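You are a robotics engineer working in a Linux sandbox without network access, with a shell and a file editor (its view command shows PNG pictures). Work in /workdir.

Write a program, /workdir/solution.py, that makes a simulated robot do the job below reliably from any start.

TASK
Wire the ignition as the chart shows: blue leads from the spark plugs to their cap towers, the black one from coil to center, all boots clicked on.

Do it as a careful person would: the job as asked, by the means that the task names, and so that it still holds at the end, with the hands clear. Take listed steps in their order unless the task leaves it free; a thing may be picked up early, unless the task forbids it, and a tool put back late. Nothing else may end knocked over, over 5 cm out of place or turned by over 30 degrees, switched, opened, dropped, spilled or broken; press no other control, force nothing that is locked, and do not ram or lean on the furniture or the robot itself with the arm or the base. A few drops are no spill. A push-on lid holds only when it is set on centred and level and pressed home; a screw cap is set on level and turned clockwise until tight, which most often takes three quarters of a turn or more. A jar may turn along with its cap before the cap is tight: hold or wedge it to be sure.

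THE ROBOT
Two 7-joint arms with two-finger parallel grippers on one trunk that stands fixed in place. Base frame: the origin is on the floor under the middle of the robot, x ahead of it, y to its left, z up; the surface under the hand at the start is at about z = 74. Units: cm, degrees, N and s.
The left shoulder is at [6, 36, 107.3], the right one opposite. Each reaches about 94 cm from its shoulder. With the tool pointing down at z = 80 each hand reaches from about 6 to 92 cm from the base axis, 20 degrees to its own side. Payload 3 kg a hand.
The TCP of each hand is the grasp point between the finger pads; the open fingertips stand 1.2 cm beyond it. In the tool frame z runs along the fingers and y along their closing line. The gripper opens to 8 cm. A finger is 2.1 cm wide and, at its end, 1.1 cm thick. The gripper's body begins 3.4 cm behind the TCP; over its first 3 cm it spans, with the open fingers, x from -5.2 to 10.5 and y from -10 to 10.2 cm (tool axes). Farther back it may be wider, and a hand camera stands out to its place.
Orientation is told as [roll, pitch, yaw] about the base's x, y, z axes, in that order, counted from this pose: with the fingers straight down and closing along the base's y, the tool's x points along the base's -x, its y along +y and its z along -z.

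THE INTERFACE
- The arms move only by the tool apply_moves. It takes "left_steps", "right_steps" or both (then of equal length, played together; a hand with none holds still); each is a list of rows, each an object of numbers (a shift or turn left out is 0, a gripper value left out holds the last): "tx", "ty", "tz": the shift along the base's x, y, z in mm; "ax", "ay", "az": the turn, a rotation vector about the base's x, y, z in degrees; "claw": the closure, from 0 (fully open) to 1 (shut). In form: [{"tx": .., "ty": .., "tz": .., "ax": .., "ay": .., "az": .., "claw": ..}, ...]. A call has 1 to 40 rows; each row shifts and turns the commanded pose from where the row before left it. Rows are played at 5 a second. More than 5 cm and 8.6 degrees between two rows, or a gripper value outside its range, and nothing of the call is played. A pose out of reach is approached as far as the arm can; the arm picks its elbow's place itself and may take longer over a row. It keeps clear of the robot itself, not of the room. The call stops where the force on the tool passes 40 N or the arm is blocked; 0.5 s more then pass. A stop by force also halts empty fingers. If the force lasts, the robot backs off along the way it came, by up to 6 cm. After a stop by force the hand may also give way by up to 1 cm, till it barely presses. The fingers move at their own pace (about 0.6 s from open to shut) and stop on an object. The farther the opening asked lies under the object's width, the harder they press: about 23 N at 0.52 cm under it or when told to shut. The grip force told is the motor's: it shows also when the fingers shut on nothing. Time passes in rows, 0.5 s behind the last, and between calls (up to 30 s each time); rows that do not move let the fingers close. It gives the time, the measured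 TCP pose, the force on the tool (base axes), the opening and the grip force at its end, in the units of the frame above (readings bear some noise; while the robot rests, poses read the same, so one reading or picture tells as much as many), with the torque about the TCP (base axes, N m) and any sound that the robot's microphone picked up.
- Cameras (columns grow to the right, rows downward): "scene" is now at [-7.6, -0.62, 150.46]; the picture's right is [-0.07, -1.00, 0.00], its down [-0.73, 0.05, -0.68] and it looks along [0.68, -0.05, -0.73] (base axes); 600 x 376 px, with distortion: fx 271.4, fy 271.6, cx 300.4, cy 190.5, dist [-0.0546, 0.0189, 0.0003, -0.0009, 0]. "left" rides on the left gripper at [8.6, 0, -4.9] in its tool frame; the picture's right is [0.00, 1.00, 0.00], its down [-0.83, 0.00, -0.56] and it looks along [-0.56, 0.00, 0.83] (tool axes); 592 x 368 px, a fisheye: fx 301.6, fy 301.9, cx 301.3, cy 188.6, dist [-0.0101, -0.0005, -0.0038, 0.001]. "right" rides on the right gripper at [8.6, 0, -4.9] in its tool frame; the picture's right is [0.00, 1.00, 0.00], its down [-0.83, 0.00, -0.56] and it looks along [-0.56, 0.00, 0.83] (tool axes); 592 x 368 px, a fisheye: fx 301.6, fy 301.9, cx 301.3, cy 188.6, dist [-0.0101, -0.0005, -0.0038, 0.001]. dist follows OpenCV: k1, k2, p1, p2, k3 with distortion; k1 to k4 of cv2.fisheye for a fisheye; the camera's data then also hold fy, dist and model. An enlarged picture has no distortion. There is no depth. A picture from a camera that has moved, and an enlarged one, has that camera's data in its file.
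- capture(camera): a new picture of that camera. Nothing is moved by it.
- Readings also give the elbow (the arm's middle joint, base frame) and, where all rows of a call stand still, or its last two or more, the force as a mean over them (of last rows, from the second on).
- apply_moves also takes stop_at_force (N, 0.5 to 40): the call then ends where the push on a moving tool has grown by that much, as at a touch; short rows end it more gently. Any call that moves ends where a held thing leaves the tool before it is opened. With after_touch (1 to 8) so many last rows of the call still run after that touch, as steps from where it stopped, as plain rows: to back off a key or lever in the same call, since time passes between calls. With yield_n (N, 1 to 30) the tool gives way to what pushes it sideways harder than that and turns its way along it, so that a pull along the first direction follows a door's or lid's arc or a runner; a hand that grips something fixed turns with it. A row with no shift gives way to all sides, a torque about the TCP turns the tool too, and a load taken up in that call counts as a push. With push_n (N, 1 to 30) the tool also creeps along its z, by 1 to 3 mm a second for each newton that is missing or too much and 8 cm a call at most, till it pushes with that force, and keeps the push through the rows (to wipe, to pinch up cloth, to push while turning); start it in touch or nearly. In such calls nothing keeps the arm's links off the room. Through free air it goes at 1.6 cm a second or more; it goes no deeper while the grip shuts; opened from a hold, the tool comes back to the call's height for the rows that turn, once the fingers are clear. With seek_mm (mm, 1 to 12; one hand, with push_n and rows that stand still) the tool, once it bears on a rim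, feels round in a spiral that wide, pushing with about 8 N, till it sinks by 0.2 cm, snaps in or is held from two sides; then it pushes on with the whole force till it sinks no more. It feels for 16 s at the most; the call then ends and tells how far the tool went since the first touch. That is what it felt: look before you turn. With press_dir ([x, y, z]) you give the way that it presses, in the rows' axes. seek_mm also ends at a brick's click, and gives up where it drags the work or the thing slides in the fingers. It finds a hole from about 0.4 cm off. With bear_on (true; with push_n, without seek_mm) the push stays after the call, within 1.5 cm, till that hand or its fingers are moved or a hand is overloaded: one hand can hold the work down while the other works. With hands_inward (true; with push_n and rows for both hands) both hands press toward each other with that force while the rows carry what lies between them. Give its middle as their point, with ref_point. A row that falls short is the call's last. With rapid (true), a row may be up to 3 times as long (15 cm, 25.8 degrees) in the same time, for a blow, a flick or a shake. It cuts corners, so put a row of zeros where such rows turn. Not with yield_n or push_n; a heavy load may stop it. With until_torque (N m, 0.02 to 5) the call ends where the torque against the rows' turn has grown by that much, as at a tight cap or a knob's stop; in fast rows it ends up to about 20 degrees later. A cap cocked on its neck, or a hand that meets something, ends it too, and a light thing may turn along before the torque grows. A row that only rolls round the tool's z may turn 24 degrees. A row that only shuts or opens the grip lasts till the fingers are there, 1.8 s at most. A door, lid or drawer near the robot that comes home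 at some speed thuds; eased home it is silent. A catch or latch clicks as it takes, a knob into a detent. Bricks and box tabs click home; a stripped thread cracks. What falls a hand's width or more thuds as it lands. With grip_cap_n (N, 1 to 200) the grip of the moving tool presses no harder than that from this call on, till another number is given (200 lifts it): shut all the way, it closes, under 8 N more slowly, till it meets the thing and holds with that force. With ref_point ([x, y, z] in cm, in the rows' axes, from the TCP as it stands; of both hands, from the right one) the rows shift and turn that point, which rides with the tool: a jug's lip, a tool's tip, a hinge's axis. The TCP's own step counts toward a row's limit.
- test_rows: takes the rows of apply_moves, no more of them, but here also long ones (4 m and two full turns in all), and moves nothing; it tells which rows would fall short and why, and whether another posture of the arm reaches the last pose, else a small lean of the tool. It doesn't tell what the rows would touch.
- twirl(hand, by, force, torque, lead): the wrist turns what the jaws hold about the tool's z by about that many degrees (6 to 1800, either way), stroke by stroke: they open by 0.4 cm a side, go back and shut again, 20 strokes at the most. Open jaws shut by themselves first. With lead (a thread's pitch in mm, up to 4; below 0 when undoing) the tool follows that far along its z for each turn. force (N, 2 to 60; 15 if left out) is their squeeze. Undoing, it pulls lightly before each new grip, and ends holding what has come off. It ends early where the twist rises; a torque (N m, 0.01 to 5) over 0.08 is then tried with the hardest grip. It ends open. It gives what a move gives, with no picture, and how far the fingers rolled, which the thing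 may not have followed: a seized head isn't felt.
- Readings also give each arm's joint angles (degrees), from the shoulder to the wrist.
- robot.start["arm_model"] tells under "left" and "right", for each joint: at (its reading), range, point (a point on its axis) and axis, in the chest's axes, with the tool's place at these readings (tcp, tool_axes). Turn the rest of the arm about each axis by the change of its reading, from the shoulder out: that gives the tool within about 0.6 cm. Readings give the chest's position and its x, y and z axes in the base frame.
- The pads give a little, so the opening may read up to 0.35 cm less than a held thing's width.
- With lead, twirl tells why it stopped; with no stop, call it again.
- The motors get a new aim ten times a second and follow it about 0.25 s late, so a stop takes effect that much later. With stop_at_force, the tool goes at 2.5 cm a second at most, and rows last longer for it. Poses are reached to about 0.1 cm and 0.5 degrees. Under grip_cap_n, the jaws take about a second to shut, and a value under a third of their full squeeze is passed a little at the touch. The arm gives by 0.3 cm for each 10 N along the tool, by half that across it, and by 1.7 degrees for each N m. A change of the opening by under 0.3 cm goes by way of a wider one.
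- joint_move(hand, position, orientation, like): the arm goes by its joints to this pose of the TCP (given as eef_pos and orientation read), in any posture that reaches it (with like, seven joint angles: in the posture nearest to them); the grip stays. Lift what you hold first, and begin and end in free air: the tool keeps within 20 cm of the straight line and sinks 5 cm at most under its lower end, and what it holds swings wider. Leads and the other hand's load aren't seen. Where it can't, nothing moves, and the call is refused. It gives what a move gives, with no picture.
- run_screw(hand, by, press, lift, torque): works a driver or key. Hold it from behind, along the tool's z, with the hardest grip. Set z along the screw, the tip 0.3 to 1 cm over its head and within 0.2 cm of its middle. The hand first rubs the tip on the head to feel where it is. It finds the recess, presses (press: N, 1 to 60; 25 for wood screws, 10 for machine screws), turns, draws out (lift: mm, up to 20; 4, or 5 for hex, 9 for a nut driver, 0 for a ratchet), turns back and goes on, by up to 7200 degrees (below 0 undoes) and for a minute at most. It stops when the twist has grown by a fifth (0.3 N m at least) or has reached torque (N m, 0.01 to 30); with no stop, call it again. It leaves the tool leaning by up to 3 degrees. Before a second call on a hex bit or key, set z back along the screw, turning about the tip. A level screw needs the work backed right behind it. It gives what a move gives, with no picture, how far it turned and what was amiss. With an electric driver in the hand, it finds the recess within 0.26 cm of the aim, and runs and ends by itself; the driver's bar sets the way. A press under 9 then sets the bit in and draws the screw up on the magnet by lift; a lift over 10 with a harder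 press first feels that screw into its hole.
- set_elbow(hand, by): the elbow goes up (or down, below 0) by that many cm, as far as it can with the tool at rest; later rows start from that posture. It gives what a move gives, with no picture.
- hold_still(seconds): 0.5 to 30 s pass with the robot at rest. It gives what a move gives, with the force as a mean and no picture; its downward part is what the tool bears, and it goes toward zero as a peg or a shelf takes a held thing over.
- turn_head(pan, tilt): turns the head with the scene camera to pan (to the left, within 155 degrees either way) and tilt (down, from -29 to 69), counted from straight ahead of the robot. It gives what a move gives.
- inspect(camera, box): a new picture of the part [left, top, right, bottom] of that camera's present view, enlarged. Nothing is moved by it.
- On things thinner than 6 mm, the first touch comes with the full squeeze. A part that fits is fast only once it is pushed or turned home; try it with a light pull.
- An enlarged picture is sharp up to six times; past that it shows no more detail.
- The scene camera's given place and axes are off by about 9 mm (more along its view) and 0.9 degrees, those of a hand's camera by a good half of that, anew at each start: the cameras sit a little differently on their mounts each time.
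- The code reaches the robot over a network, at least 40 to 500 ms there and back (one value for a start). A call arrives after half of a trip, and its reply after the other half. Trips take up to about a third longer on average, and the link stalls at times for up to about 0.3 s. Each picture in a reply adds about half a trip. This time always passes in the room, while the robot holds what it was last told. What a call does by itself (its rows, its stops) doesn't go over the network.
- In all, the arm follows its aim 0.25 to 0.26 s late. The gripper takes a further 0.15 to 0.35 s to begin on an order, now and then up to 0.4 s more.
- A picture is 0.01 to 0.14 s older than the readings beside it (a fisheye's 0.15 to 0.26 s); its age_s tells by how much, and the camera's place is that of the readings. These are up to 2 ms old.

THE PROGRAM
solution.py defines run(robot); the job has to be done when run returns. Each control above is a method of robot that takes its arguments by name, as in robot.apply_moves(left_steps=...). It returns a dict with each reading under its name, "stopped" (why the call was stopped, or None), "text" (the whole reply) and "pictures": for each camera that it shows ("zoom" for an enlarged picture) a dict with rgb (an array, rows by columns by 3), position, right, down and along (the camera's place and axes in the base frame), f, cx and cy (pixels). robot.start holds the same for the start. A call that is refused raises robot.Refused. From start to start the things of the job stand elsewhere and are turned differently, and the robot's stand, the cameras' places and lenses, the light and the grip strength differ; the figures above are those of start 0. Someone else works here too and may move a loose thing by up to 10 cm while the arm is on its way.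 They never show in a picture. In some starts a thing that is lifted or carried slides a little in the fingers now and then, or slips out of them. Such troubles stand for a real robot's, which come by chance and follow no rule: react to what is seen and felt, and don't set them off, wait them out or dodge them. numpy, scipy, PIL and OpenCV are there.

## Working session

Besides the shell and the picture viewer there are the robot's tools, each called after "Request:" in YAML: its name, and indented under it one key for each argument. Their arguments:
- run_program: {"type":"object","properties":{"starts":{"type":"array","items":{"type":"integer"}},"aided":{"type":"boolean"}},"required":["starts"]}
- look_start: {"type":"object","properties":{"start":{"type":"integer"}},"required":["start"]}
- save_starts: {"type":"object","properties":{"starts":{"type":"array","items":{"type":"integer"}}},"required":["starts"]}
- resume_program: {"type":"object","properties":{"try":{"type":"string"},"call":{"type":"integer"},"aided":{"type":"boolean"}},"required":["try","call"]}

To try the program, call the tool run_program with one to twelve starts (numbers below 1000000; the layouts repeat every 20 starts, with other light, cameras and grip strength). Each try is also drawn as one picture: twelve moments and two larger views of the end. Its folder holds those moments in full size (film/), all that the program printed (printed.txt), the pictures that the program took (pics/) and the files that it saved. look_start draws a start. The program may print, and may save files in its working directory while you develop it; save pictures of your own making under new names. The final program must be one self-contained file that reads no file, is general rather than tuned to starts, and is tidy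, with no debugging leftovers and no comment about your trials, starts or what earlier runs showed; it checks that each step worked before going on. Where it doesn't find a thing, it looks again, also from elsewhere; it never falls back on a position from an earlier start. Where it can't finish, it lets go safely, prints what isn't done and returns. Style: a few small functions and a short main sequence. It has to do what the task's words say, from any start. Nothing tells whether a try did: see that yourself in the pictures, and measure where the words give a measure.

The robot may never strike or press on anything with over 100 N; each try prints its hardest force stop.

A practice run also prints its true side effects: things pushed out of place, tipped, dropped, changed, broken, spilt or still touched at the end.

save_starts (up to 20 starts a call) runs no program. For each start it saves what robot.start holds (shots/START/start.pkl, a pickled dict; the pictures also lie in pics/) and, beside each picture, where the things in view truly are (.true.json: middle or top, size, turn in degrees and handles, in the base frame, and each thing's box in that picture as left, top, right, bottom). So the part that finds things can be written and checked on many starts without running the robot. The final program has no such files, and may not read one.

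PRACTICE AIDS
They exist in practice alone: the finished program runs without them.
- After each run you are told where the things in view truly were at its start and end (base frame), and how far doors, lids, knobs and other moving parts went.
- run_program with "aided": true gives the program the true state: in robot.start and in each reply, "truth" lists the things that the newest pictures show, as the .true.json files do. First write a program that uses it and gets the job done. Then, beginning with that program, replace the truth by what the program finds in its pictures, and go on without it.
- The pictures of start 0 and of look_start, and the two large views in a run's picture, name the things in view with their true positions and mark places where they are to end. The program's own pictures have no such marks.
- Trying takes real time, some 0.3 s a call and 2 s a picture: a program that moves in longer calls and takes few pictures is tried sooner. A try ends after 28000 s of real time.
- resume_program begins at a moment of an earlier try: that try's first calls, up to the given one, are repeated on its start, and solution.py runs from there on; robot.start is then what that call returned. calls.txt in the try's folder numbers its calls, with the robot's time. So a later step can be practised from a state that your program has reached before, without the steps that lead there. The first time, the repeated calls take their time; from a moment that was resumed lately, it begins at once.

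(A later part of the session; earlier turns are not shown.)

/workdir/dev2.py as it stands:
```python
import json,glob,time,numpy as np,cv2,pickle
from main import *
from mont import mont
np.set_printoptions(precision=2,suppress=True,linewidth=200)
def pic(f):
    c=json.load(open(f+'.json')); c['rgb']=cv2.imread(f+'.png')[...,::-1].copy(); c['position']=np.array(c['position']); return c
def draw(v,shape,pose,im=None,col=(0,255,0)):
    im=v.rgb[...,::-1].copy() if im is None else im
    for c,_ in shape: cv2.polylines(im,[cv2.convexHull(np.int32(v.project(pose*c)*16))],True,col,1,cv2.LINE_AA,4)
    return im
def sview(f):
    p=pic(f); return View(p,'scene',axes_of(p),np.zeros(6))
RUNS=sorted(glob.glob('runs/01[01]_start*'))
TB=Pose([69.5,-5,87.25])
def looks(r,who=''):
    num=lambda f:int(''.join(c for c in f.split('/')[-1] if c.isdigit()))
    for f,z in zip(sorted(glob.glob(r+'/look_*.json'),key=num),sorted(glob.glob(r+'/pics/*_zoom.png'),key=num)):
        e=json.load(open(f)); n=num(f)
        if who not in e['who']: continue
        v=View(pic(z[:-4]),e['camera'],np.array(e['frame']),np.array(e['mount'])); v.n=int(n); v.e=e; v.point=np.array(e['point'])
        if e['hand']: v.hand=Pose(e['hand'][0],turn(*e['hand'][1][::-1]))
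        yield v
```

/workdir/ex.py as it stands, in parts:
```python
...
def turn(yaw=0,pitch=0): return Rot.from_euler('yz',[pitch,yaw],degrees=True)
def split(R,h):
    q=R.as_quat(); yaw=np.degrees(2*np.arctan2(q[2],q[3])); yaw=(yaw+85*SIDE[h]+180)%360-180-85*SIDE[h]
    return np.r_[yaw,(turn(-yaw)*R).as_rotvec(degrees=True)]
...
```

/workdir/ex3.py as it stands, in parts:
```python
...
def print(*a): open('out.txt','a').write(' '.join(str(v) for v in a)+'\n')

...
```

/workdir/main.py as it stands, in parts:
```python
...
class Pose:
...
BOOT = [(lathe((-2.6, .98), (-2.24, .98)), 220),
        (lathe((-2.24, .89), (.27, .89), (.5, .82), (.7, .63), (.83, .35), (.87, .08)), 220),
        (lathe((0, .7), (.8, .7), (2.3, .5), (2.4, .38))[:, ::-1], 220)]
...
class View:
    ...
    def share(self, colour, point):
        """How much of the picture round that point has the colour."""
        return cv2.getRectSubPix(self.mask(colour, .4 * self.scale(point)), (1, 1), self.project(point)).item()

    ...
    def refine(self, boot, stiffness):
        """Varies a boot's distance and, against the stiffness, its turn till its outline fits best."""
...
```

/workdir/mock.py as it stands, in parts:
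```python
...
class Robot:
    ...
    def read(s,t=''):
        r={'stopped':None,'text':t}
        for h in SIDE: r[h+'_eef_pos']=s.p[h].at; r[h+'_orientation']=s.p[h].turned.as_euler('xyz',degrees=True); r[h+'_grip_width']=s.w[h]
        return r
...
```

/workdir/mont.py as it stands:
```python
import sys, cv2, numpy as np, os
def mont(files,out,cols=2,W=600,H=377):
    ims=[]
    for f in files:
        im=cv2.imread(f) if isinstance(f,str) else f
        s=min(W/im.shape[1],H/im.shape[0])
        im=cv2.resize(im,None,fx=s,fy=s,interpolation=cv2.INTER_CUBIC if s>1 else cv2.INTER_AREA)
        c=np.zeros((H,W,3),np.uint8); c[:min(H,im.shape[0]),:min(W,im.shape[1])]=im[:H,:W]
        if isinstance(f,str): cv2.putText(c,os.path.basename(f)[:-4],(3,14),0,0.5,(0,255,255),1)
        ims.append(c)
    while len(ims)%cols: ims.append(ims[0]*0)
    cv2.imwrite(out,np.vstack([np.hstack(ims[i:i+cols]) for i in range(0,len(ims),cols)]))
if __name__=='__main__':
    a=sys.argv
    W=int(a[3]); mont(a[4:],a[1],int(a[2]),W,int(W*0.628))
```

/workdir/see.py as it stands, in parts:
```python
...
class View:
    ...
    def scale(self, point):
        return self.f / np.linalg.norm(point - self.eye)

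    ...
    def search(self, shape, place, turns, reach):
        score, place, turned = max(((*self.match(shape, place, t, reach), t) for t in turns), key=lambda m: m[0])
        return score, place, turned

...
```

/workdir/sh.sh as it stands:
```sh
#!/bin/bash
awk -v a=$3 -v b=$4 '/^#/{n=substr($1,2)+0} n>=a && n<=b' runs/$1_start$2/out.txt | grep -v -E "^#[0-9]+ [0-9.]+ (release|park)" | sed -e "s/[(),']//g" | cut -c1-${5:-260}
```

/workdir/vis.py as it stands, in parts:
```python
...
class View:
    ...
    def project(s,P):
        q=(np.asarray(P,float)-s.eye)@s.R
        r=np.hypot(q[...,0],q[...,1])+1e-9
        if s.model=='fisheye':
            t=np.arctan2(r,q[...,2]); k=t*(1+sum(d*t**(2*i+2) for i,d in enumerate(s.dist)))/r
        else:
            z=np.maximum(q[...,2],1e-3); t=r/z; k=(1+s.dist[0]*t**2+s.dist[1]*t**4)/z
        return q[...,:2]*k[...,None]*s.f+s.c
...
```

Request:
run_program:
  starts: [12,14,17,19,20,24,28,31]

```text
start 12: the program ran to its end; ended at 1455 s after 987 calls; force stops 1, the hardest at 40 N; side effects: none; picture: runs/027_start12/film.png
truly, at the start (base frame, cm): blue spark lead middle [64.0, 16.5, 75.6]; blue lead boot middle [80.4, 16.5, 76.3], turned -180.0 degrees; blue lead boot middle [47.6, 16.5, 76.3], turned 0.0 degrees; blue spark lead middle [64.0, 21.3, 75.6]; blue lead boot middle [80.4, 21.3, 76.3], turned -180.0 degrees; blue lead boot middle [47.6, 21.3, 76.3], turned 0.0 degrees; blue spark lead middle [64.0, 26.1, 75.6]; blue lead boot middle [80.4, 26.1, 76.3], turned -180.0 degrees; blue lead boot middle [47.6, 26.1, 76.3], turned 0.0 degrees; blue spark lead middle [64.0, 30.9, 75.6]; blue lead boot middle [80.4, 30.9, 76.3], turned -180.0 degrees; blue lead boot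 middle [47.6, 30.9, 76.3], turned 0.0 degrees; blue spark lead middle [64.0, -33.8, 75.6]; blue lead boot middle [80.4, -33.8, 76.3], turned -180.0 degrees; blue lead boot middle [47.6, -33.8, 76.3], turned 0.0 degrees; blue spark lead middle [64.0, -38.6, 75.6]
truly, at the end (base frame, cm): blue spark lead middle [63.7, -8.9, 83.8]; blue lead boot middle [56.0, 1.6, 82.0], turned -26.0 degrees; blue lead boot middle [69.3, -10.6, 87.1], turned -106.0 degrees; blue spark lead middle [63.3, -0.4, 83.6]; blue lead boot middle [69.4, 0.6, 87.1], turned 104.0 degrees; blue lead boot middle [56.0, -11.5, 81.9], turned 36.0 degrees; blue spark lead middle [69.0, -16.9, 84.9]; blue lead boot middle [56.1, -16.4, 81.9], turned 10.0 degrees; blue lead boot middle [73.9, -8.1, 87.1], turned -80.0 degrees; blue spark lead middle [67.8, 2.8, 82.4]; blue lead boot middle [73.8, -1.9, 87.1], turned 97.0 degrees; blue lead boot middle [56.1, -2.5, 81.9], turned 21.0 degrees; blue spark lead middle [63.5, -12.7, 84.9]; blue lead boot middle [65.0, -8.1, 87.1], turned -104.0 degrees; blue lead boot middle [56.0, -7.5, 82.0], turned -24.0 degrees; blue spark lead middle [65.3, 7.9, 85.5]
All seven leads are clicked on.

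start 14: the program ran to its end; ended at 1372 s after 811 calls; force stops 0; side effects: none; picture: runs/027_start14/film.png
truly, at the start (base frame, cm): blue spark lead middle [64.0, 16.5, 75.6]; blue lead boot middle [80.4, 16.5, 76.3], turned 180.0 degrees; blue lead boot middle [47.6, 16.5, 76.3], turned 0.0 degrees; blue spark lead middle [64.0, 21.3, 75.6]; blue lead boot middle [80.4, 21.3, 76.3], turned 180.0 degrees; blue lead boot middle [47.6, 21.3, 76.3], turned 0.0 degrees; blue spark lead middle [64.0, 26.1, 75.6]; blue lead boot middle [80.4, 26.1, 76.3], turned 180.0 degrees; blue lead boot middle [47.6, 26.1, 76.3], turned 0.0 degrees; blue spark lead middle [64.0, 30.9, 75.6]; blue lead boot middle [80.4, 30.9, 76.3], turned 180.0 degrees; blue lead boot middle [47.6, 30.9, 76.3], turned 0.0 degrees; blue spark lead middle [64.0, -33.8, 75.6]; blue lead boot middle [80.4, -33.8, 76.3], turned 180.0 degrees; blue lead boot middle [47.6, -33.8, 76.3], turned 0.0 degrees; blue spark lead middle [64.0, -38.6, 75.6]
truly, at the end (base frame, cm): blue spark lead middle [63.6, -14.2, 84.6]; blue lead boot middle [65.0, -8.1, 87.1], turned -104.0 degrees; blue lead boot middle [56.0, -7.5, 81.9], turned -23.0 degrees; blue spark lead middle [63.2, -0.5, 83.6]; blue lead boot middle [69.3, 0.6, 87.1], turned 105.0 degrees; blue lead boot middle [56.0, -11.6, 81.9], turned 34.0 degrees; blue spark lead middle [68.9, -17.3, 84.7]; blue lead boot middle [73.9, -8.1, 87.1], turned -79.0 degrees; blue lead boot middle [56.1, -16.5, 81.9], turned 7.0 degrees; blue spark lead middle [67.2, 3.7, 83.7]; blue lead boot middle [73.7, -1.9, 87.1], turned 101.0 degrees; blue lead boot middle [56.1, -2.4, 81.9], turned 23.0 degrees; blue spark lead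 middle [65.3, 7.6, 83.7]; blue lead boot middle [65.0, -1.9, 87.1], turned 106.0 degrees; blue lead boot middle [56.1, 6.7, 81.9], turned 20.0 degrees; blue spark lead middle [63.6, -8.8, 84.0]
All seven leads are clicked on.

start 17: the program ran to its end; ended at 1562 s after 993 calls; force stops 1, the hardest at 40 N; side effects: none; picture: runs/027_start17/film.png
truly, at the start (base frame, cm): blue spark lead middle [64.0, 16.5, 75.6]; blue lead boot middle [80.4, 16.5, 76.3], turned 180.0 degrees; blue lead boot middle [47.6, 16.5, 76.3], turned 0.0 degrees; blue spark lead middle [64.0, 21.3, 75.6]; blue lead boot middle [80.4, 21.3, 76.3], turned 180.0 degrees; blue lead boot middle [47.6, 21.3, 76.3], turned 0.0 degrees; blue spark lead middle [64.0, 26.1, 75.6]; blue lead boot middle [80.4, 26.1, 76.3], turned 180.0 degrees; blue lead boot middle [47.6, 26.1, 76.3], turned 0.0 degrees; blue spark lead middle [64.0, 30.9, 75.6]; blue lead boot middle [80.4, 30.9, 76.3], turned 180.0 degrees; blue lead boot middle [47.6, 30.9, 76.3], turned 0.0 degrees; blue spark lead middle [64.0, -33.8, 75.6]; blue lead boot middle [80.4, -33.8, 76.3], turned 180.0 degrees; blue lead boot middle [47.6, -33.8, 76.3], turned 0.0 degrees; blue spark lead middle [64.0, -38.6, 75.6]
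truly, at the end (base frame, cm): blue spark lead middle [64.1, -8.7, 84.9]; blue lead boot middle [56.0, 1.6, 81.9], turned -25.0 degrees; blue lead boot middle [69.4, -10.6, 87.1], turned -104.0 degrees; blue spark lead middle [63.8, -0.5, 83.4]; blue lead boot middle [56.0, -11.6, 81.9], turned 31.0 degrees; blue lead boot middle [69.3, 0.6, 87.1], turned 105.0 degrees; blue spark lead middle [69.7, -16.1, 84.8]; blue lead boot middle [74.0, -8.1, 87.1], turned -79.0 degrees; blue lead boot middle [56.1, -16.4, 81.9], turned 9.0 degrees; blue spark lead middle [67.6, 2.7, 82.3]; blue lead boot middle [73.8, -1.9, 87.1], turned 100.0 degrees; blue lead boot middle [56.1, -2.5, 81.9], turned 21.0 degrees; blue spark lead middle [61.3, -12.9, 85.0]; blue lead boot middle [65.0, -8.1, 87.1], turned -104.0 degrees; blue lead boot middle [56.0, -7.5, 82.0], turned -21.0 degrees; blue spark lead middle [65.3, 7.7, 84.0]
All seven leads are clicked on.

start 19: the program ran to its end; ended at 1300 s after 816 calls; force stops 0; side effects: spark lead a on the floor; spark lead b on the floor; picture: runs/027_start19/film.png
truly, at the start (base frame, cm): blue spark lead middle [64.0, 16.5, 75.6]; blue lead boot middle [80.4, 16.5, 76.3], turned 180.0 degrees; blue lead boot middle [47.6, 16.5, 76.3], turned 0.0 degrees; blue spark lead middle [64.0, 21.3, 75.6]; blue lead boot middle [80.4, 21.3, 76.3], turned 180.0 degrees; blue lead boot middle [47.6, 21.3, 76.3], turned 0.0 degrees; blue spark lead middle [64.0, 26.1, 75.6]; blue lead boot middle [80.4, 26.1, 76.3], turned 180.0 degrees; blue lead boot middle [47.6, 26.1, 76.3], turned 0.0 degrees; blue spark lead middle [64.0, 30.9, 75.6]; blue lead boot middle [80.4, 30.9, 76.3], turned 180.0 degrees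; blue lead boot middle [47.6, 30.9, 76.3], turned 0.0 degrees; blue spark lead middle [64.0, -33.8, 75.6]; blue lead boot middle [80.4, -33.8, 76.3], turned 180.0 degrees; blue lead boot middle [47.6, -33.8, 76.3], turned 0.0 degrees; blue spark lead middle [64.0, -38.6, 75.6]
truly, at the end (base frame, cm): blue spark lead middle [63.9, -1.0, 84.8]; blue lead boot middle [69.3, 0.6, 87.1], turned 105.0 degrees; blue lead boot middle [56.0, -11.6, 82.0], turned 29.0 degrees; blue spark lead middle [69.1, -16.7, 85.5]; blue lead boot middle [56.1, -16.4, 81.9], turned 11.0 degrees; blue lead boot middle [73.9, -8.1, 87.2], turned -80.0 degrees; blue spark lead middle [68.4, 2.7, 84.0]; blue lead boot middle [56.1, -2.5, 81.9], turned 20.0 degrees; blue lead boot middle [73.7, -1.9, 87.2], turned 100.0 degrees; blue spark lead middle [24.6, 33.5, 0.4]; blue lead boot middle [12.7, 44.9, 0.9], turned -53.0 degrees; blue lead boot middle [37.7, 23.6, 0.9], turned 152.0 degrees; blue spark lead middle [65.3, 8.0, 84.8]; blue lead boot middle [65.0, -1.9, 87.1], turned 105.0 degrees; blue lead boot middle [56.1, 6.7, 81.9], turned 23.0 degrees; blue spark lead middle [63.3, -8.8, 84.5]
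Not done: lead 4, coil lead

start 20: the program ran to its end; ended at 1532 s after 847 calls; force stops 0; side effects: none; picture: runs/027_start20/film.png
truly, at the start (base frame, cm): blue spark lead middle [64.0, 16.5, 75.6]; blue lead boot middle [80.4, 16.5, 76.3], turned 180.0 degrees; blue lead boot middle [47.6, 16.5, 76.3], turned 0.0 degrees; blue spark lead middle [64.0, 21.3, 75.6]; blue lead boot middle [80.4, 21.3, 76.3], turned 180.0 degrees; blue lead boot middle [47.6, 21.3, 76.3], turned 0.0 degrees; blue spark lead middle [64.0, 26.1, 75.6]; blue lead boot middle [80.4, 26.1, 76.3], turned 180.0 degrees; blue lead boot middle [47.6, 26.1, 76.3], turned 0.0 degrees; blue spark lead middle [64.0, 30.9, 75.6]; blue lead boot middle [80.4, 30.9, 76.3], turned 180.0 degrees; blue lead boot middle [47.6, 30.9, 76.3], turned 0.0 degrees; blue spark lead middle [64.0, -33.8, 75.6]; blue lead boot middle [80.4, -33.8, 76.3], turned 180.0 degrees; blue lead boot middle [47.6, -33.8, 76.3], turned 0.0 degrees; blue spark lead middle [64.0, -38.6, 75.6]
truly, at the end (base frame, cm): blue spark lead middle [64.3, -8.7, 85.0]; blue lead boot middle [56.0, 1.6, 82.0], turned -23.0 degrees; blue lead boot middle [69.4, -10.6, 87.1], turned -103.0 degrees; blue spark lead middle [63.4, -0.7, 83.7]; blue lead boot middle [69.4, 0.6, 87.1], turned 104.0 degrees; blue lead boot middle [56.0, -11.5, 81.9], turned 35.0 degrees; blue spark lead middle [69.0, -16.8, 85.3]; blue lead boot middle [56.1, -16.4, 81.9], turned 10.0 degrees; blue lead boot middle [73.9, -8.1, 87.1], turned -80.0 degrees; blue spark lead middle [68.0, 3.1, 83.5]; blue lead boot middle [73.8, -1.9, 87.1], turned 98.0 degrees; blue lead boot middle [56.1, -2.5, 81.9], turned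 21.0 degrees; blue spark lead middle [61.8, -12.8, 85.4]; blue lead boot middle [65.0, -8.1, 87.1], turned -105.0 degrees; blue lead boot middle [56.0, -7.5, 82.0], turned -23.0 degrees; blue spark lead middle [65.0, 7.4, 83.2]
All seven leads are clicked on.

start 24: the program ran to its end; ended at 1138 s after 795 calls; force stops 0; side effects: none; picture: runs/027_start24/film.png
truly, at the start (base frame, cm): blue spark lead middle [64.0, 16.5, 75.6]; blue lead boot middle [80.4, 16.5, 76.3], turned 180.0 degrees; blue lead boot middle [47.6, 16.5, 76.3], turned 0.0 degrees; blue spark lead middle [64.0, 21.3, 75.6]; blue lead boot middle [80.4, 21.3, 76.3], turned 180.0 degrees; blue lead boot middle [47.6, 21.3, 76.3], turned 0.0 degrees; blue spark lead middle [64.0, 26.1, 75.6]; blue lead boot middle [80.4, 26.1, 76.3], turned 180.0 degrees; blue lead boot middle [47.6, 26.1, 76.3], turned 0.0 degrees; blue spark lead middle [64.0, 30.9, 75.6]; blue lead boot middle [80.4, 30.9, 76.3], turned 180.0 degrees; blue lead boot middle [47.6, 30.9, 76.3], turned 0.0 degrees; blue spark lead middle [64.0, -33.8, 75.6]; blue lead boot middle [80.4, -33.8, 76.3], turned 180.0 degrees; blue lead boot middle [47.6, -33.8, 76.3], turned 0.0 degrees; blue spark lead middle [64.0, -38.6, 75.6]
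truly, at the end (base frame, cm): blue spark lead middle [63.6, -0.4, 83.7]; blue lead boot middle [69.4, 0.6, 87.1], turned 103.0 degrees; blue lead boot middle [56.0, -11.6, 82.0], turned 33.0 degrees; blue spark lead middle [70.4, -2.9, 83.6]; blue lead boot middle [79.2, -7.0, 75.9], turned 166.0 degrees; blue lead boot middle [61.5, 2.4, 76.7], turned -50.0 degrees; blue spark lead middle [69.1, -16.8, 85.2]; blue lead boot middle [56.1, -16.4, 81.9], turned 8.0 degrees; blue lead boot middle [73.9, -8.1, 87.1], turned -79.0 degrees; blue spark lead middle [68.1, 3.1, 83.1]; blue lead boot middle [73.8, -1.9, 87.2], turned 95.0 degrees; blue lead boot middle [56.1, -2.5, 81.9], turned 24.0 degrees; blue spark lead middle [65.1, 4.3, 84.1]; blue lead boot middle [56.1, 6.7, 81.9], turned 21.0 degrees; blue lead boot middle [65.0, -1.9, 87.1], turned 105.0 degrees; blue spark lead middle [64.2, -8.3, 85.2]
Not done: lead 4, coil lead

start 28: the program ran to its end; ended at 1738 s after 1209 calls; force stops 3, the hardest at 40 N; side effects: none; picture: runs/027_start28/film.png
truly, at the start (base frame, cm): blue spark lead middle [64.0, 16.5, 75.6]; blue lead boot middle [80.4, 16.5, 76.3], turned 180.0 degrees; blue lead boot middle [47.6, 16.5, 76.3], turned 0.0 degrees; blue spark lead middle [64.0, 21.3, 75.6]; blue lead boot middle [80.4, 21.3, 76.3], turned 180.0 degrees; blue lead boot middle [47.6, 21.3, 76.3], turned 0.0 degrees; blue spark lead middle [64.0, 26.1, 75.6]; blue lead boot middle [80.4, 26.1, 76.3], turned 180.0 degrees; blue lead boot middle [47.6, 26.1, 76.3], turned 0.0 degrees; blue spark lead middle [64.0, 30.9, 75.6]; blue lead boot middle [80.4, 30.9, 76.3], turned 180.0 degrees; blue lead boot middle [47.6, 30.9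, 76.3], turned 0.0 degrees; blue spark lead middle [64.0, -33.8, 75.6]; blue lead boot middle [80.4, -33.8, 76.3], turned 180.0 degrees; blue lead boot middle [47.6, -33.8, 76.3], turned 0.0 degrees; blue spark lead middle [64.0, -38.6, 75.6]
truly, at the end (base frame, cm): blue spark lead middle [64.1, -8.8, 84.9]; blue lead boot middle [56.0, 1.6, 81.9], turned -25.0 degrees; blue lead boot middle [69.3, -10.7, 87.1], turned -105.0 degrees; blue spark lead middle [63.6, -0.6, 83.6]; blue lead boot middle [56.0, -11.6, 81.9], turned 31.0 degrees; blue lead boot middle [69.3, 0.6, 87.1], turned 104.0 degrees; blue spark lead middle [69.8, -15.7, 84.7]; blue lead boot middle [56.1, -16.3, 82.0], turned 16.0 degrees; blue lead boot middle [73.9, -8.1, 87.1], turned -79.0 degrees; blue spark lead middle [68.3, 2.9, 83.8]; blue lead boot middle [56.1, -2.4, 81.9], turned 23.0 degrees; blue lead boot middle [73.8, -1.9, 87.1], turned 99.0 degrees; blue spark lead middle [63.0, -14.4, 84.9]; blue lead boot middle [65.0, -8.1, 87.1], turned -104.0 degrees; blue lead boot middle [56.0, -7.5, 82.0], turned -23.0 degrees; blue spark lead middle [65.0, 7.5, 83.4]
Not done: coil lead

start 31: the program ran to its end; ended at 1338 s after 891 calls; force stops 0; side effects: none; picture: runs/027_start31/film.png
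truly, at the start (base frame, cm): blue spark lead middle [64.0, 16.5, 75.6]; blue lead boot middle [80.4, 16.5, 76.3], turned 180.0 degrees; blue lead boot middle [47.6, 16.5, 76.3], turned 0.0 degrees; blue spark lead middle [64.0, 21.3, 75.6]; blue lead boot middle [80.4, 21.3, 76.3], turned 180.0 degrees; blue lead boot middle [47.6, 21.3, 76.3], turned 0.0 degrees; blue spark lead middle [64.0, 26.1, 75.6]; blue lead boot middle [80.4, 26.1, 76.3], turned 180.0 degrees; blue lead boot middle [47.6, 26.1, 76.3], turned 0.0 degrees; blue spark lead middle [64.0, 30.9, 75.6]; blue lead boot middle [80.4, 30.9, 76.3], turned 180.0 degrees; blue lead boot middle [47.6, 30.9, 76.3], turned 0.0 degrees; blue spark lead middle [64.0, -33.8, 75.6]; blue lead boot middle [80.4, -33.8, 76.3], turned 180.0 degrees; blue lead boot middle [47.6, -33.8, 76.3], turned 0.0 degrees; blue spark lead middle [64.0, -38.6, 75.6]
truly, at the end (base frame, cm): blue spark lead middle [65.1, 8.0, 85.4]; blue lead boot middle [65.0, -1.9, 87.1], turned 105.0 degrees; blue lead boot middle [56.1, 6.7, 81.9], turned 20.0 degrees; blue spark lead middle [63.9, -0.2, 83.6]; blue lead boot middle [56.0, -11.5, 81.9], turned 34.0 degrees; blue lead boot middle [69.3, 0.6, 87.1], turned 105.0 degrees; blue spark lead middle [69.4, -15.1, 82.3]; blue lead boot middle [56.1, -16.3, 81.9], turned 13.0 degrees; blue lead boot middle [73.9, -8.1, 87.1], turned -79.0 degrees; blue spark lead middle [67.9, 2.8, 82.4]; blue lead boot middle [73.8, -1.9, 87.1], turned 97.0 degrees; blue lead boot middle [56.1, -2.4, 81.9], turned 22.0 degrees; blue spark lead middle [63.2, -14.1, 83.9]; blue lead boot middle [56.0, -7.5, 82.0], turned -22.0 degrees; blue lead boot middle [65.0, -8.1, 87.1], turned -107.0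 degrees; blue spark lead middle [63.6, -9.0, 83.9]
All seven leads are clicked on.
```

```bash
cd /workdir; python3 ev.py 027 | cut -c1-900; for s in 12 17 28; do grep -E "^#" runs/027_start$s/out.txt | grep -i -E "passe|40 N|over " | cut -c1-260 | head -4; done
```

```text
12: || 3 F:lift29 lostL#84 regrip#121 || 6 F:fit110 lostL#218 || 5 F:fit25 lostR#318 || 2 F:lift22 lostL#403 || 1 F:spread10 lostR#504 || 4 F:lift27 lostR#573 room#584x2 misscable#622 room#633x2 misscable#671 noloose#674x2 "lead 4: stopped in row 4 (right hand): the held thing left the t"#706 noloose#709x2 LAY#744 moved#759 regrip#800 || le regrip#896 F:fit17 lostL#931 "All seven leads are clicked on."#987
14: || 3 F:fit15 lostL#104 || 6 F:lift15 lostL#173 regrip#210 || 5 F:lift12 lostL#287 || 2 F:lift18 lostL#375 || 1 F:lift5 lostR#463 regrip#500 || 4 noloose#554x3 LAY#596 F:lift8 lostL#621 regrip#658 || le F:fit14 lostL#755 "All seven leads are clicked on."#811
17: || 3 F:lift30 lostL#84 noboot#95x2 guard#135 regrip#172 || 6 F:lift3 lostL#249 regrip#286 || 5 F:lift16 lostL#363 || 2 F:lift29 lostL#451 regrip#488 || 1 F:lift6 lostR#565 guard#586x2 misscable#628 guard#649x2 LAY#696 regrip#732 || 4 F:spread5 lostL#822 || le F:lift24 lostR#891 regrip#928 "All seven leads are clicked on."#993
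19: || 3 F:lift13 lostL#84x3 LAY#159 regrip#202 || 6 F:spread9 lostL#292 || 5 F:lift17 lostL#361 regrip#398 || 2 F:spread8 lostR#488 || 1 F:lift3 lostR#557 regrip#594 || 4 noloose#648x3 nocable#680 noloose#680x2 nocable#706 noloose#706x2 nocable#732 noloose#732x2 nocable#758 noloose#758x2 nocable#784 noloose#784x2 nocable#810 noloose#810 "Stopped: lead 4 cannot be fitted"#810 "Not done: lead 4, coil lead"#810
20: || 3 F:lift20 lostL#84 regrip#121 || 6 F:fit112 lostR#218 || 5 F:fit210 lostR#318 || 2 F:lift30 lostL#403 regrip#440 || 1 F:lift21 lostR#517 regrip#554 || 4 F:lift25 lostR#631 regrip#668 || le F:lift16 lostR#746 regrip#783 "All seven leads are clicked on."#847
24: || 3 F:lift9 lostL#84 regrip#122 || 6 F:fit27 lostL#230 || 5 F:fit114 lostR#328 lostL#333 || 2 F:lift21 lostR#421 regrip#458 || 1 F:lift10 lostR#535 regrip#573 || 4 noloose#627x3 nocable#659 noloose#659x2 nocable#685 noloose#685x2 nocable#711 noloose#711x2 nocable#737 noloose#737x2 nocable#763 noloose#763x2 nocable#789 noloose#789 "Stopped: lead 4 cannot be fitted"#789 "Not done: lead 4, coil lead"#789
28: || 3 F:lift14 lostL#84 regrip#128 || 6 F:lift22 lostL#205 noboot#216 regrip#256 || 5 F:lift3 lostL#333 noboot#344 regrip#384 || 2 F:lift9 lostL#461 regrip#499 || 1 lostR#574 F:spread3 lostR#613 || 4 F:lift21 lostR#682 room#693x2 misscable#731 room#742x2 LAY#785 regrip#821 || le F:lift3 lostR#899 guard#920 short#954x4 LAY#1006 noboot#1016 room#1030 noboot#1044x2 nocable#1078 noboot#1086x2 nocable#1120 noboot#1128x2 nocable#1162 moved#1175 noboot#1189 nocable#1209 "Stopped: coil lead cannot be fitted"#1209 "Not done: coil lead"#1209
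31: || 3 F:lift25 lostL#84 noboot#95x2 LAY#138 regrip#174 || 6 F:lift16 lostL#258 regrip#296 || 5 F:lift13 lostL#373 regrip#411 || 2 F:lift4 lostL#488 room#499 || 1 F:lift6 lostL#590 || 4 F:lift10 lostR#679 guard#700 regrip#738 || le F:spread10 lostR#835 "All seven leads are clicked on."#891
#879 1279.4 grab<seize<pick ('r', [48.5, -32.96, 75.81], [0, 0, -8], [1, -1, 2], 2.7, 1) stopped in row 3 (right hand): the force on the tool passed its limit at 40 N (the readings are from after the stop); the commanded pose is now the measured one
#606 912.0 grab<seize<pick ('r', [78.92, -35.65, 78.93], [0, 0, 0], [-1, 0, 2], 2.71, 0) stopped in row 1 (right hand): the force on the tool passed its limit at 40 N (the readings are from after the stop); the commanded pose is now the measured one
#731 1035.6 pick_cable<lay_out ('r', [78.0, -42.48, 75.24], [0, 0, -3], [-1, 0, 1], 5.19, 0) stopped in row 1 (right hand): the force on the tool passed its limit at 40 N (the readings are from after the stop); the commanded pose is now the measured one
#871 1277.6 click_on<fit ('l', [65.14, -7.54, 88.23], [0, -7, -105], [2, 0, 2], 1.73, 42) stopped in row 9 (left hand): the force on the tool passed its limit at 40 N (the readings are from after the stop); the commanded pose is now the measured one
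#894 1306.3 grab<seize<pick ('r', [48.91, -25.22, 76.0], [0, 0, 8], [0, 0, 0], 2.69, 0) stopped in row 3 (right hand): the force on the tool passed its limit at 40 N (the readings are from after the stop); the commanded pose is now the measured one
```

```bash
cd /workdir && ./sh.sh 027 19 80 175 170 | grep -v grab; ./sh.sh 027 28 895 1020 170 | grep -v grab
```

```text
#81 103.5 draw_up<pick l [47.15 30.72 79.7] [0 -7 1] [1 0 0] 1.75 27
FAULT lift left 13 32
#82 107.3 hang<catch l [62.78 31.03 110.08] [0 0 0] [0 -1 0] 4.42 0
#83 108.7 hang<catch l [62.77 31.02 110.04] [0 0 0] [0 1 1] 4.42 0
#84 110.3 hang<catch l [62.77 31.02 110.03] [0 0 0] [0 1 -1] 0.01 20
PRINT lead 3: the left hand lost its boot
#95 122.4 pick l [60.87 31.26 88.93] [0 0 0] [0 0 0] 2.69 0
   FIT 98 pick left score 0.55 [61.94 31.33 76.64] [  -2.  -12. -175.]  2.1s
#99 132.4 pick l [61.89 31.37 88.98] [-2 -19 -175] [-1 0 0] 2.69 0
#100 134.0 seize<pick l [63.2 31.2 80.01] [-2 -19 -174] [1 0 1] 2.69 0
   FIT 103 seize<pick left score 0.59 [61.69 31.41 76.75] [ -0. -11. 176.] vs guess [ 0.26 -0.1   0.05] [-0.2  1.1 -9.1]  0.4s
#107 143.3 draw_up<pick l [61.66 31.51 79.27] [0 -18 176] [-1 1 0] 1.72 27
#108 147.1 hang<catch l [48.06 30.92 107.35] [0 0 175] [-1 -1 0] 0.02 21 heard: thud thud thud stopped in row 15 left hand: the held thing left the tool; the commanded po
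PRINT lead 3: the left hand lost its boot
#119 165.5 pick l [47.54 26.01 89.06] [0 0 0] [0 -1 1] 2.71 0
   FIT 122 pick left score 0.64 [47.18 26.06 77.13] [-0.  0. -0.]  1.6s
#123 170.3 pick l [47.24 26.09 88.94] [0 -6 0] [0 0 0] 2.71 0
#124 171.7 seize<pick l [46.64 26.07 80.71] [0 -7 0] [-1 0 0] 2.71 0
   FIT 127 seize<pick left score 0.63 [47.22 26.03 77.11] [-0.  1.  0.] vs guess [ 0.04 -0.03 -0.02] [0.  0.1 0.2]  0.4s
#131 180.9 draw_up<pick l [47.18 26.07 79.54] [0 -7 0] [1 0 1] 1.74 27
#132 182.9 hang<catch l [50.76 26.1 90.08] [0 -2 0] [-1 0 1] 0.0 21 stopped in row 7 left hand: the held thing left the tool; the commanded pose is now the measured one
PRINT lead 3: the left hand lost its boot
#136 188.8 pick_cable<lay_out l [52.01 37.02 105.05] [0 0 0] [0 -1 0] 2.68 0
   CABLES 139 left 242
#143 197.8 pick_cable<lay_out r [52.05 -47.15 104.94] [0 0 0] [0 0 0] 8.0 0
   CABLES 146 right 170
#151 209.4 pick_cable<lay_out l [50.63 25.64 81.49] [0 0 3] [0 0 0] 5.59 0
#152 212.9 pick_cable<lay_out l [51.37 25.61 76.17] [-1 -1 4] [4 0 3] 5.61 0
#153 214.9 pick_cable<lay_out l [51.24 25.66 76.08] [-1 0 3] [1 1 0] 0.65 27
#154 216.9 draw_up<pick_cable<lay_out l [51.19 25.65 79.08] [-1 0 3] [0 1 0] 0.65 27
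#155 233.2 pick_cable<lay_out l [75.6 25.66 104.19] [0 0 3] [0 0 -1] 0.65 28
#156 236.6 pick_cable<lay_out l [75.55 25.72 110.78] [0 0 3] [0 0 0] 0.65 27
#157 253.0 lay_out l [60.72 36.82 106.76] [0 0 0] [0 0 -1] 0.65 27
#158 267.1 lay_out l [79.06 36.82 78.91] [0 0 0] [0 1 0] 0.65 27
#169 281.6 pick l [69.27 37.44 88.95] [0 0 0] [-1 0 0] 2.73 0
   FIT 172 pick left score 0.62 [70.47 36.92 74.92] [109.   7.  37.]  3.2s
#173 288.9 pick l [72.23 38.14 88.99] [0 0 37] [-1 -1 0] 2.73 0
#174 290.5 seize<pick l [72.31 38.27 79.49] [0 0 37] [0 -1 0] 2.73 0
   FIT 177 seize<pick left score 0.58 [70.5  36.93 74.86] [110.   6.  37.] vs guess [ 0.04 -0.05  0.02] [0.2 0.2 1.2]  0.6s
#896 1309.3 draw_up<pick r [48.89 -25.21 79.02] [0 0 8] [0 0 0] 1.01 42
FAULT lift right 3 27
#897 1310.9 hang<catch r [50.59 -25.09 89.72] [0 0 8] [0 0 0] 4.38 0
#898 1312.1 hang<catch r [50.58 -25.08 89.67] [0 0 8] [0 0 0] 4.38 0
#899 1313.7 hang<catch r [50.58 -25.08 89.67] [0 0 8] [-1 0 0] 0.0 30
PRINT coil lead: the right hand lost its boot
#910 1323.8 pick r [47.51 -25.36 89.0] [0 0 0] [0 0 0] 2.71 0
   FIT 913 pick right score 0.48 [ 47.05 -25.71  74.52] [  98.  -59. -175.]  2.1s
#914 1328.2 pick r [45.94 -25.69 88.99] [0 0 5] [1 -1 -1] 2.71 0
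#915 1329.4 seize<pick r [45.9 -25.87 80.54] [0 0 5] [1 0 0] 2.71 0
   FIT 918 seize<pick right score 0.56 [ 47.09 -25.67  74.71] [108. -49. 178.] vs guess [0.15 0.14 0.01] [ 4.6 -6.  -9.1]  0.6s
PRINT coil lead: stopped in row 3 right hand: the force on the tool changed by as much as was asked; the commanded pose now lies on the rows line as far along as the tool
#931 1343.9 pick r [47.16 -25.23 88.96] [0 0 0] [1 1 0] 2.71 0
   FIT 934 pick right score 0.40 [ 47.03 -25.67  74.65] [-91.  15.  11.]  3.0s
#935 1349.3 pick r [49.37 -25.41 88.97] [0 0 11] [1 0 -1] 2.71 0
#936 1350.9 seize<pick r [49.18 -25.31 79.42] [0 0 11] [0 0 0] 2.71 0
   FIT 939 seize<pick right score 0.53 [ 46.95 -25.61  74.83] [-97.  39.  10.] vs guess [-0.11 -0.15  0.06] [-5.5 -1.4 24.3]  0.4s
#943 1358.6 draw_up<pick r [48.63 -25.36 78.97] [0 0 10] [0 0 0] 1.03 42
#944 1364.4 hang<catch r [52.66 -33.39 131.31] [0 -39 -8] [0 0 0] 1.03 42
#946 1372.2 catch l [63.53 -25.4 104.03] [179 -79 91] [1 0 0] 5.6 0
   FIT 949 untwist<catch left score 0.63 [ 64.66 -37.76 111.93] [154. -84. 102.] vs guess [ 5.7   1.01 -3.43] [-14.5  -1.5  -1.4]  5.8s
#953 1383.2 catch l [65.37 -31.96 109.57] [171 -78 88] [1 0 0] 5.6 0 left hand out of reach approached as far as the arm can: row 4 row 4: the arm is stretched; short by 
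PRINT coil lead: a hand fell short of its aim
#959 1394.2 hang<catch r [52.71 -33.41 131.09] [0 -40 -8] [0 -1 0] 0.97 42
#961 1401.7 catch l [63.56 -25.31 103.93] [-180 -79 90] [0 0 0] 5.6 0
   FIT 964 untwist<catch left score 0.61 [ 64.76 -37.74 111.72] [147. -84. 109.] vs guess [ 5.5   1.11 -3.39] [-14.4  -1.4  -2.1]  3.8s
#968 1410.0 catch l [65.55 -31.66 109.33] [168 -78 90] [1 0 0] 5.6 0 left hand out of reach approached as far as the arm can: row 4 row 4: the arm is stretched; short by 
PRINT coil lead: a hand fell short of its aim
#974 1420.9 hang<catch r [52.76 -33.4 131.1] [0 -39 -8] [-1 0 0] 0.96 42
#976 1428.2 catch l [63.78 -25.28 103.72] [180 -79 90] [0 -1 0] 5.6 0
   FIT 979 untwist<catch left score 0.63 [ 64.87 -37.57 111.55] [155. -84. 101.] vs guess [ 5.34  1.22 -3.21] [-14.2  -1.6  -1.3]  4.1s
#983 1436.8 catch l [65.55 -31.83 109.31] [170 -78 88] [0 0 -1] 5.6 0 left hand out of reach approached as far as the arm can: row 4 row 4: the arm is stretched; short by
PRINT coil lead: a hand fell short of its aim
#989 1447.8 hang<catch r [52.7 -33.38 131.09] [0 -40 -8] [0 -1 0] 0.94 42
#991 1455.2 catch l [63.78 -25.37 104.05] [179 -79 90] [0 0 0] 5.6 0
   FIT 994 untwist<catch left score 0.61 [ 64.84 -37.46 111.53] [153. -83. 103.] vs guess [ 5.33  1.19 -3.11] [-14.9  -2.2  -1.7]  4.3s
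#998 1463.9 catch l [65.37 -31.82 109.02] [168 -77 90] [0 0 0] 5.6 0 left hand out of reach approached as far as the arm can: row 4 row 4: the arm is stretched; short by 
PRINT coil lead: a hand fell short of its aim
#1004 1489.7 lay_out r [63.48 -47.15 102.75] [0 0 0] [-1 0 -1] 0.96 42
#1005 1501.6 lay_out r [79.1 -47.01 79.01] [0 0 0] [-1 0 0] 0.96 43
#1016 1515.6 pick r [76.04 -47.9 88.94] [0 0 0] [0 0 2] 2.76 0
   FIT 1019 pick right score 0.39 [ 75.78 -48.1   75.57] [-88.  21.  44.]  2.5s
PRINT coil lead: what lies there is no black boot
```

```bash
cd /workdir && ./sh.sh 027 28 1016 1210 150 | grep -E "FIT|CABLES"; python3 -c "
from mont import mont
import glob
fs=[f for f in sorted(glob.glob('runs/027_start28/fit_1???.jpg')+glob.glob('runs/027_start28/cab_1???.jpg'),key=lambda f:f[-8:])]
print(len(fs)); mont(fs[:12],'m.jpg',4,400,300)"
```

```text
   FIT 1019 pick right score 0.39 [ 75.78 -48.1   75.57] [-88.  21.  44.]  2.5s
   FIT 1033 pick right score 0.48 [ 76.47 -41.53  74.47] [103.  59. -40.]  2.7s
   FIT 1047 pick right score 0.37 [ 76.28 -48.2   74.75] [-90.   8.  41.]  3.6s
   FIT 1061 pick right score 0.35 [ 76.29 -41.52  74.9 ] [ 95.  31. -48.]  3.3s
   CABLES 1068 left 0
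   CABLES 1075 right 0
   FIT 1089 pick right score 0.38 [ 76.22 -48.19  74.85] [-87.   8.  42.]  3.2s
   FIT 1103 pick right score 0.35 [ 76.94 -41.31  75.84] [ -6.  -4. -17.]  3.4s
   CABLES 1110 left 0
   CABLES 1117 right 0
   FIT 1131 pick right score 0.36 [ 76.15 -48.18  74.97] [-86.   3.  43.]  2.5s
   FIT 1145 pick right score 0.35 [ 76.82 -41.3   75.96] [ -5.  -4. -16.]  3.2s
   CABLES 1152 left 0
   CABLES 1159 right 0
   FIT 1173 pick right score 0.49 [ 76.14 -48.23  74.96] [-81.  62.  51.]  2.6s
   FIT 1178 seize<pick right score 0.22 [ 76.36 -48.07  74.54] [-54.  47.  71.] vs guess [ 0.49 -0.05 -0.06] [ 10.4 -16.8  -9.7]  0.4s
   FIT 1178 seize<pick right score 0.23 [ 74.29 -48.6   80.51] [-77.  43.  73.] vs guess [-3.73 -1.52  1.38] [-13.2 -16.6 -16.5]  2.0s
   FIT 1192 pick right score 0.35 [ 77.14 -41.36  75.51] [ -6.  -3. -17.]  2.4s
   CABLES 1199 left 0
   CABLES 1206 right 0
19
```

View /workdir/m.jpg

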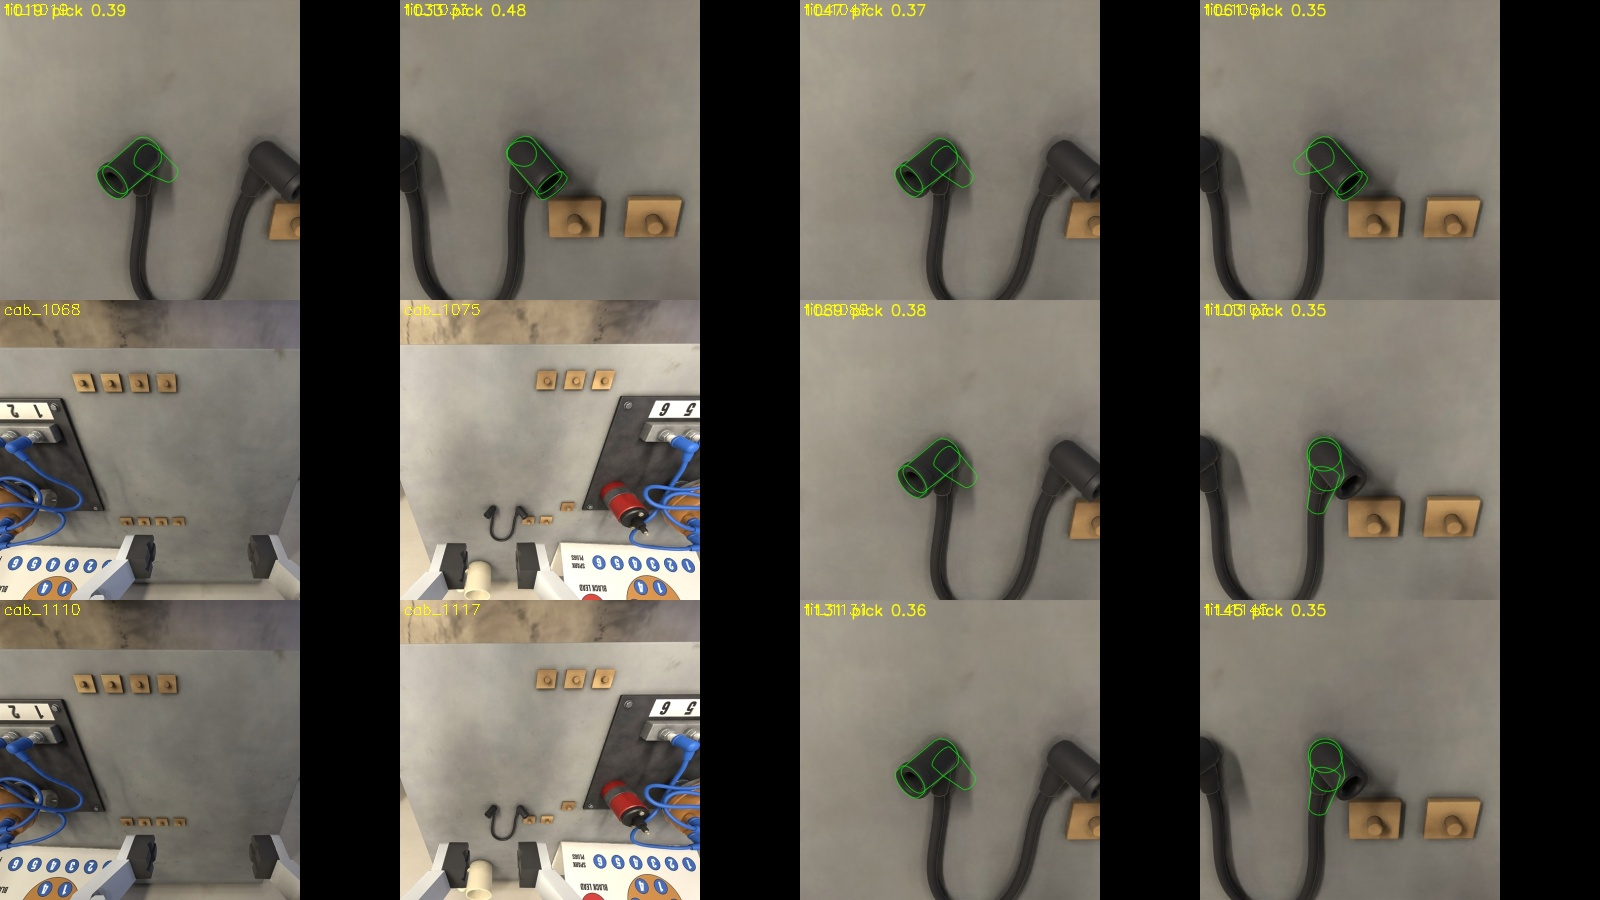

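```bash
cd /workdir && cat > t23.py <<'E'
from dev2 import *
import re
fs=[]
for r in sorted(glob.glob('runs/027_start*')):
    L=open(r+'/out.txt').read(); coil=int(re.search(r'#(\d+)',L.split('LEAD coil')[1])[1]) if 'LEAD coil' in L else 1e9
    sc={int(n):float(s) for n,s in re.findall(r'FIT (\d+) pick \S+ score (\S+)',L)}
    for v in looks(r,'pick'):
        if v.e['who']!='pick' or sc.get(v.n,1)>.55: continue
        place=v.point; c='black' if v.n>coil else 'blue'
        g=[Pose(place + (1 if abs(roll)<90 else -1) * Z, turn(yaw, 0, roll)) for roll in range(-135,136,45) for yaw in range(0, 360, 15)]
        likely=(b for _,b in v.search(BOOT,g,3) if v.share(c,b*-Z)>.5)
        s,b=max((v.refine(b,.002) for b in islice(likely,3)),key=lambda m:m[0],default=(0,g[0]))
        print(r[-2:],v.n,c,sc[v.n],'->%.2f'%s,b.at,b.turned.as_euler('xyz',degrees=True).round())
        im=draw(v,BOOT,b); k=int(4*v.scale(b.at)); fs.append('/tmp/%s_%d.jpg'%(r[-2:],v.n)); cv2.imwrite(fs[-1],cv2.getRectSubPix(im,(2*k,2*k),tuple(v.project(b.at))))
mont(fs,'m.jpg',8,200,200)
E
python3 t23.py
```

```text
12 757 blue 0.47 ->0.47 [ 80.31 -45.63  75.96] [   0.  -11. -176.]
12 872 black 0.55 ->0.55 [ 46.24 -32.65  75.07] [92.  5. -8.]
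14 187 blue 0.55 ->0.55 [73.26 29.38 75.4 ] [  2.  -4. 171.]
17 98 blue 0.15 ->0.16 [57.18 26.4  76.28] [-123.    3.   56.]
17 112 blue 0.3 ->0.30 [67.64 25.52 76.79] [ -2.   4. -68.]
17 905 black 0.52 ->0.52 [ 70.72 -48.03  74.5 ] [ 92.   5. 131.]
19 98 blue 0.55 ->0.55 [61.94 31.33 76.64] [  -2.  -12. -175.]
20 760 black 0.55 ->0.55 [ 47.24 -48.49  74.57] [93.  1. 28.]
28 219 blue 0.23 ->0.30 [68.56 18.26 74.91] [ -77.   -7. -179.]
28 233 blue 0.53 ->0.53 [68.54 17.05 75.15] [88.  0. 85.]
28 347 blue 0.4 ->0.62 [46.95 24.55 76.72] [-26.   1.  -6.]
28 696 blue 0.54 ->0.54 [ 83.71 -43.22  74.63] [ 87.  10. 166.]
28 710 blue 0.54 ->0.54 [ 83.62 -43.21  74.72] [ 88.   5. 167.]
28 745 blue 0.54 ->0.54 [ 83.7  -43.24  74.64] [ 89.   9. 167.]
28 759 blue 0.55 ->0.55 [ 83.76 -43.26  74.5 ] [ 95.  11. 165.]
28 887 black 0.4 ->0.50 [ 47.27 -25.6   74.47] [-112.    1.   -2.]
28 913 black 0.48 ->0.39 [ 46.97 -25.67  74.74] [-92.  16.  11.]
28 934 black 0.4 ->0.39 [ 47.   -25.66  74.72] [-92.   3.  11.]
28 1019 black 0.39 ->0.43 [ 77.01 -49.66  75.7 ] [40.  0. 15.]
28 1033 black 0.48 ->0.53 [ 76.39 -41.47  74.8 ] [144.   8. -13.]
28 1047 black 0.37 ->0.59 [ 76.24 -48.32  74.85] [-149.    9.   -1.]
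28 1061 black 0.35 ->0.53 [ 76.41 -41.46  74.82] [143.   8. -13.]
28 1089 black 0.38 ->0.59 [ 76.25 -48.33  74.82] [-149.    7.    1.]
28 1103 black 0.35 ->0.53 [ 76.41 -41.45  74.82] [143.   8. -14.]
28 1131 black 0.36 ->0.59 [ 76.18 -48.3   74.96] [-149.    8.   -0.]
28 1145 black 0.35 ->0.53 [ 76.38 -41.44  74.84] [143.   8. -13.]
28 1173 black 0.49 ->0.59 [ 76.19 -48.33  74.93] [-149.    8.    0.]
28 1192 black 0.35 ->0.53 [ 76.4  -41.48  74.83] [143.   8. -13.]
31 98 blue 0.23 ->0.23 [63.2  25.56 78.07] [ -5.   2. -46.]
31 112 blue 0.34 ->0.40 [74.35 23.98 77.54] [-58.  -6. 123.]
31 502 blue 0.52 ->0.52 [81.48 16.5  76.23] [  -0.   -2. -178.]
```

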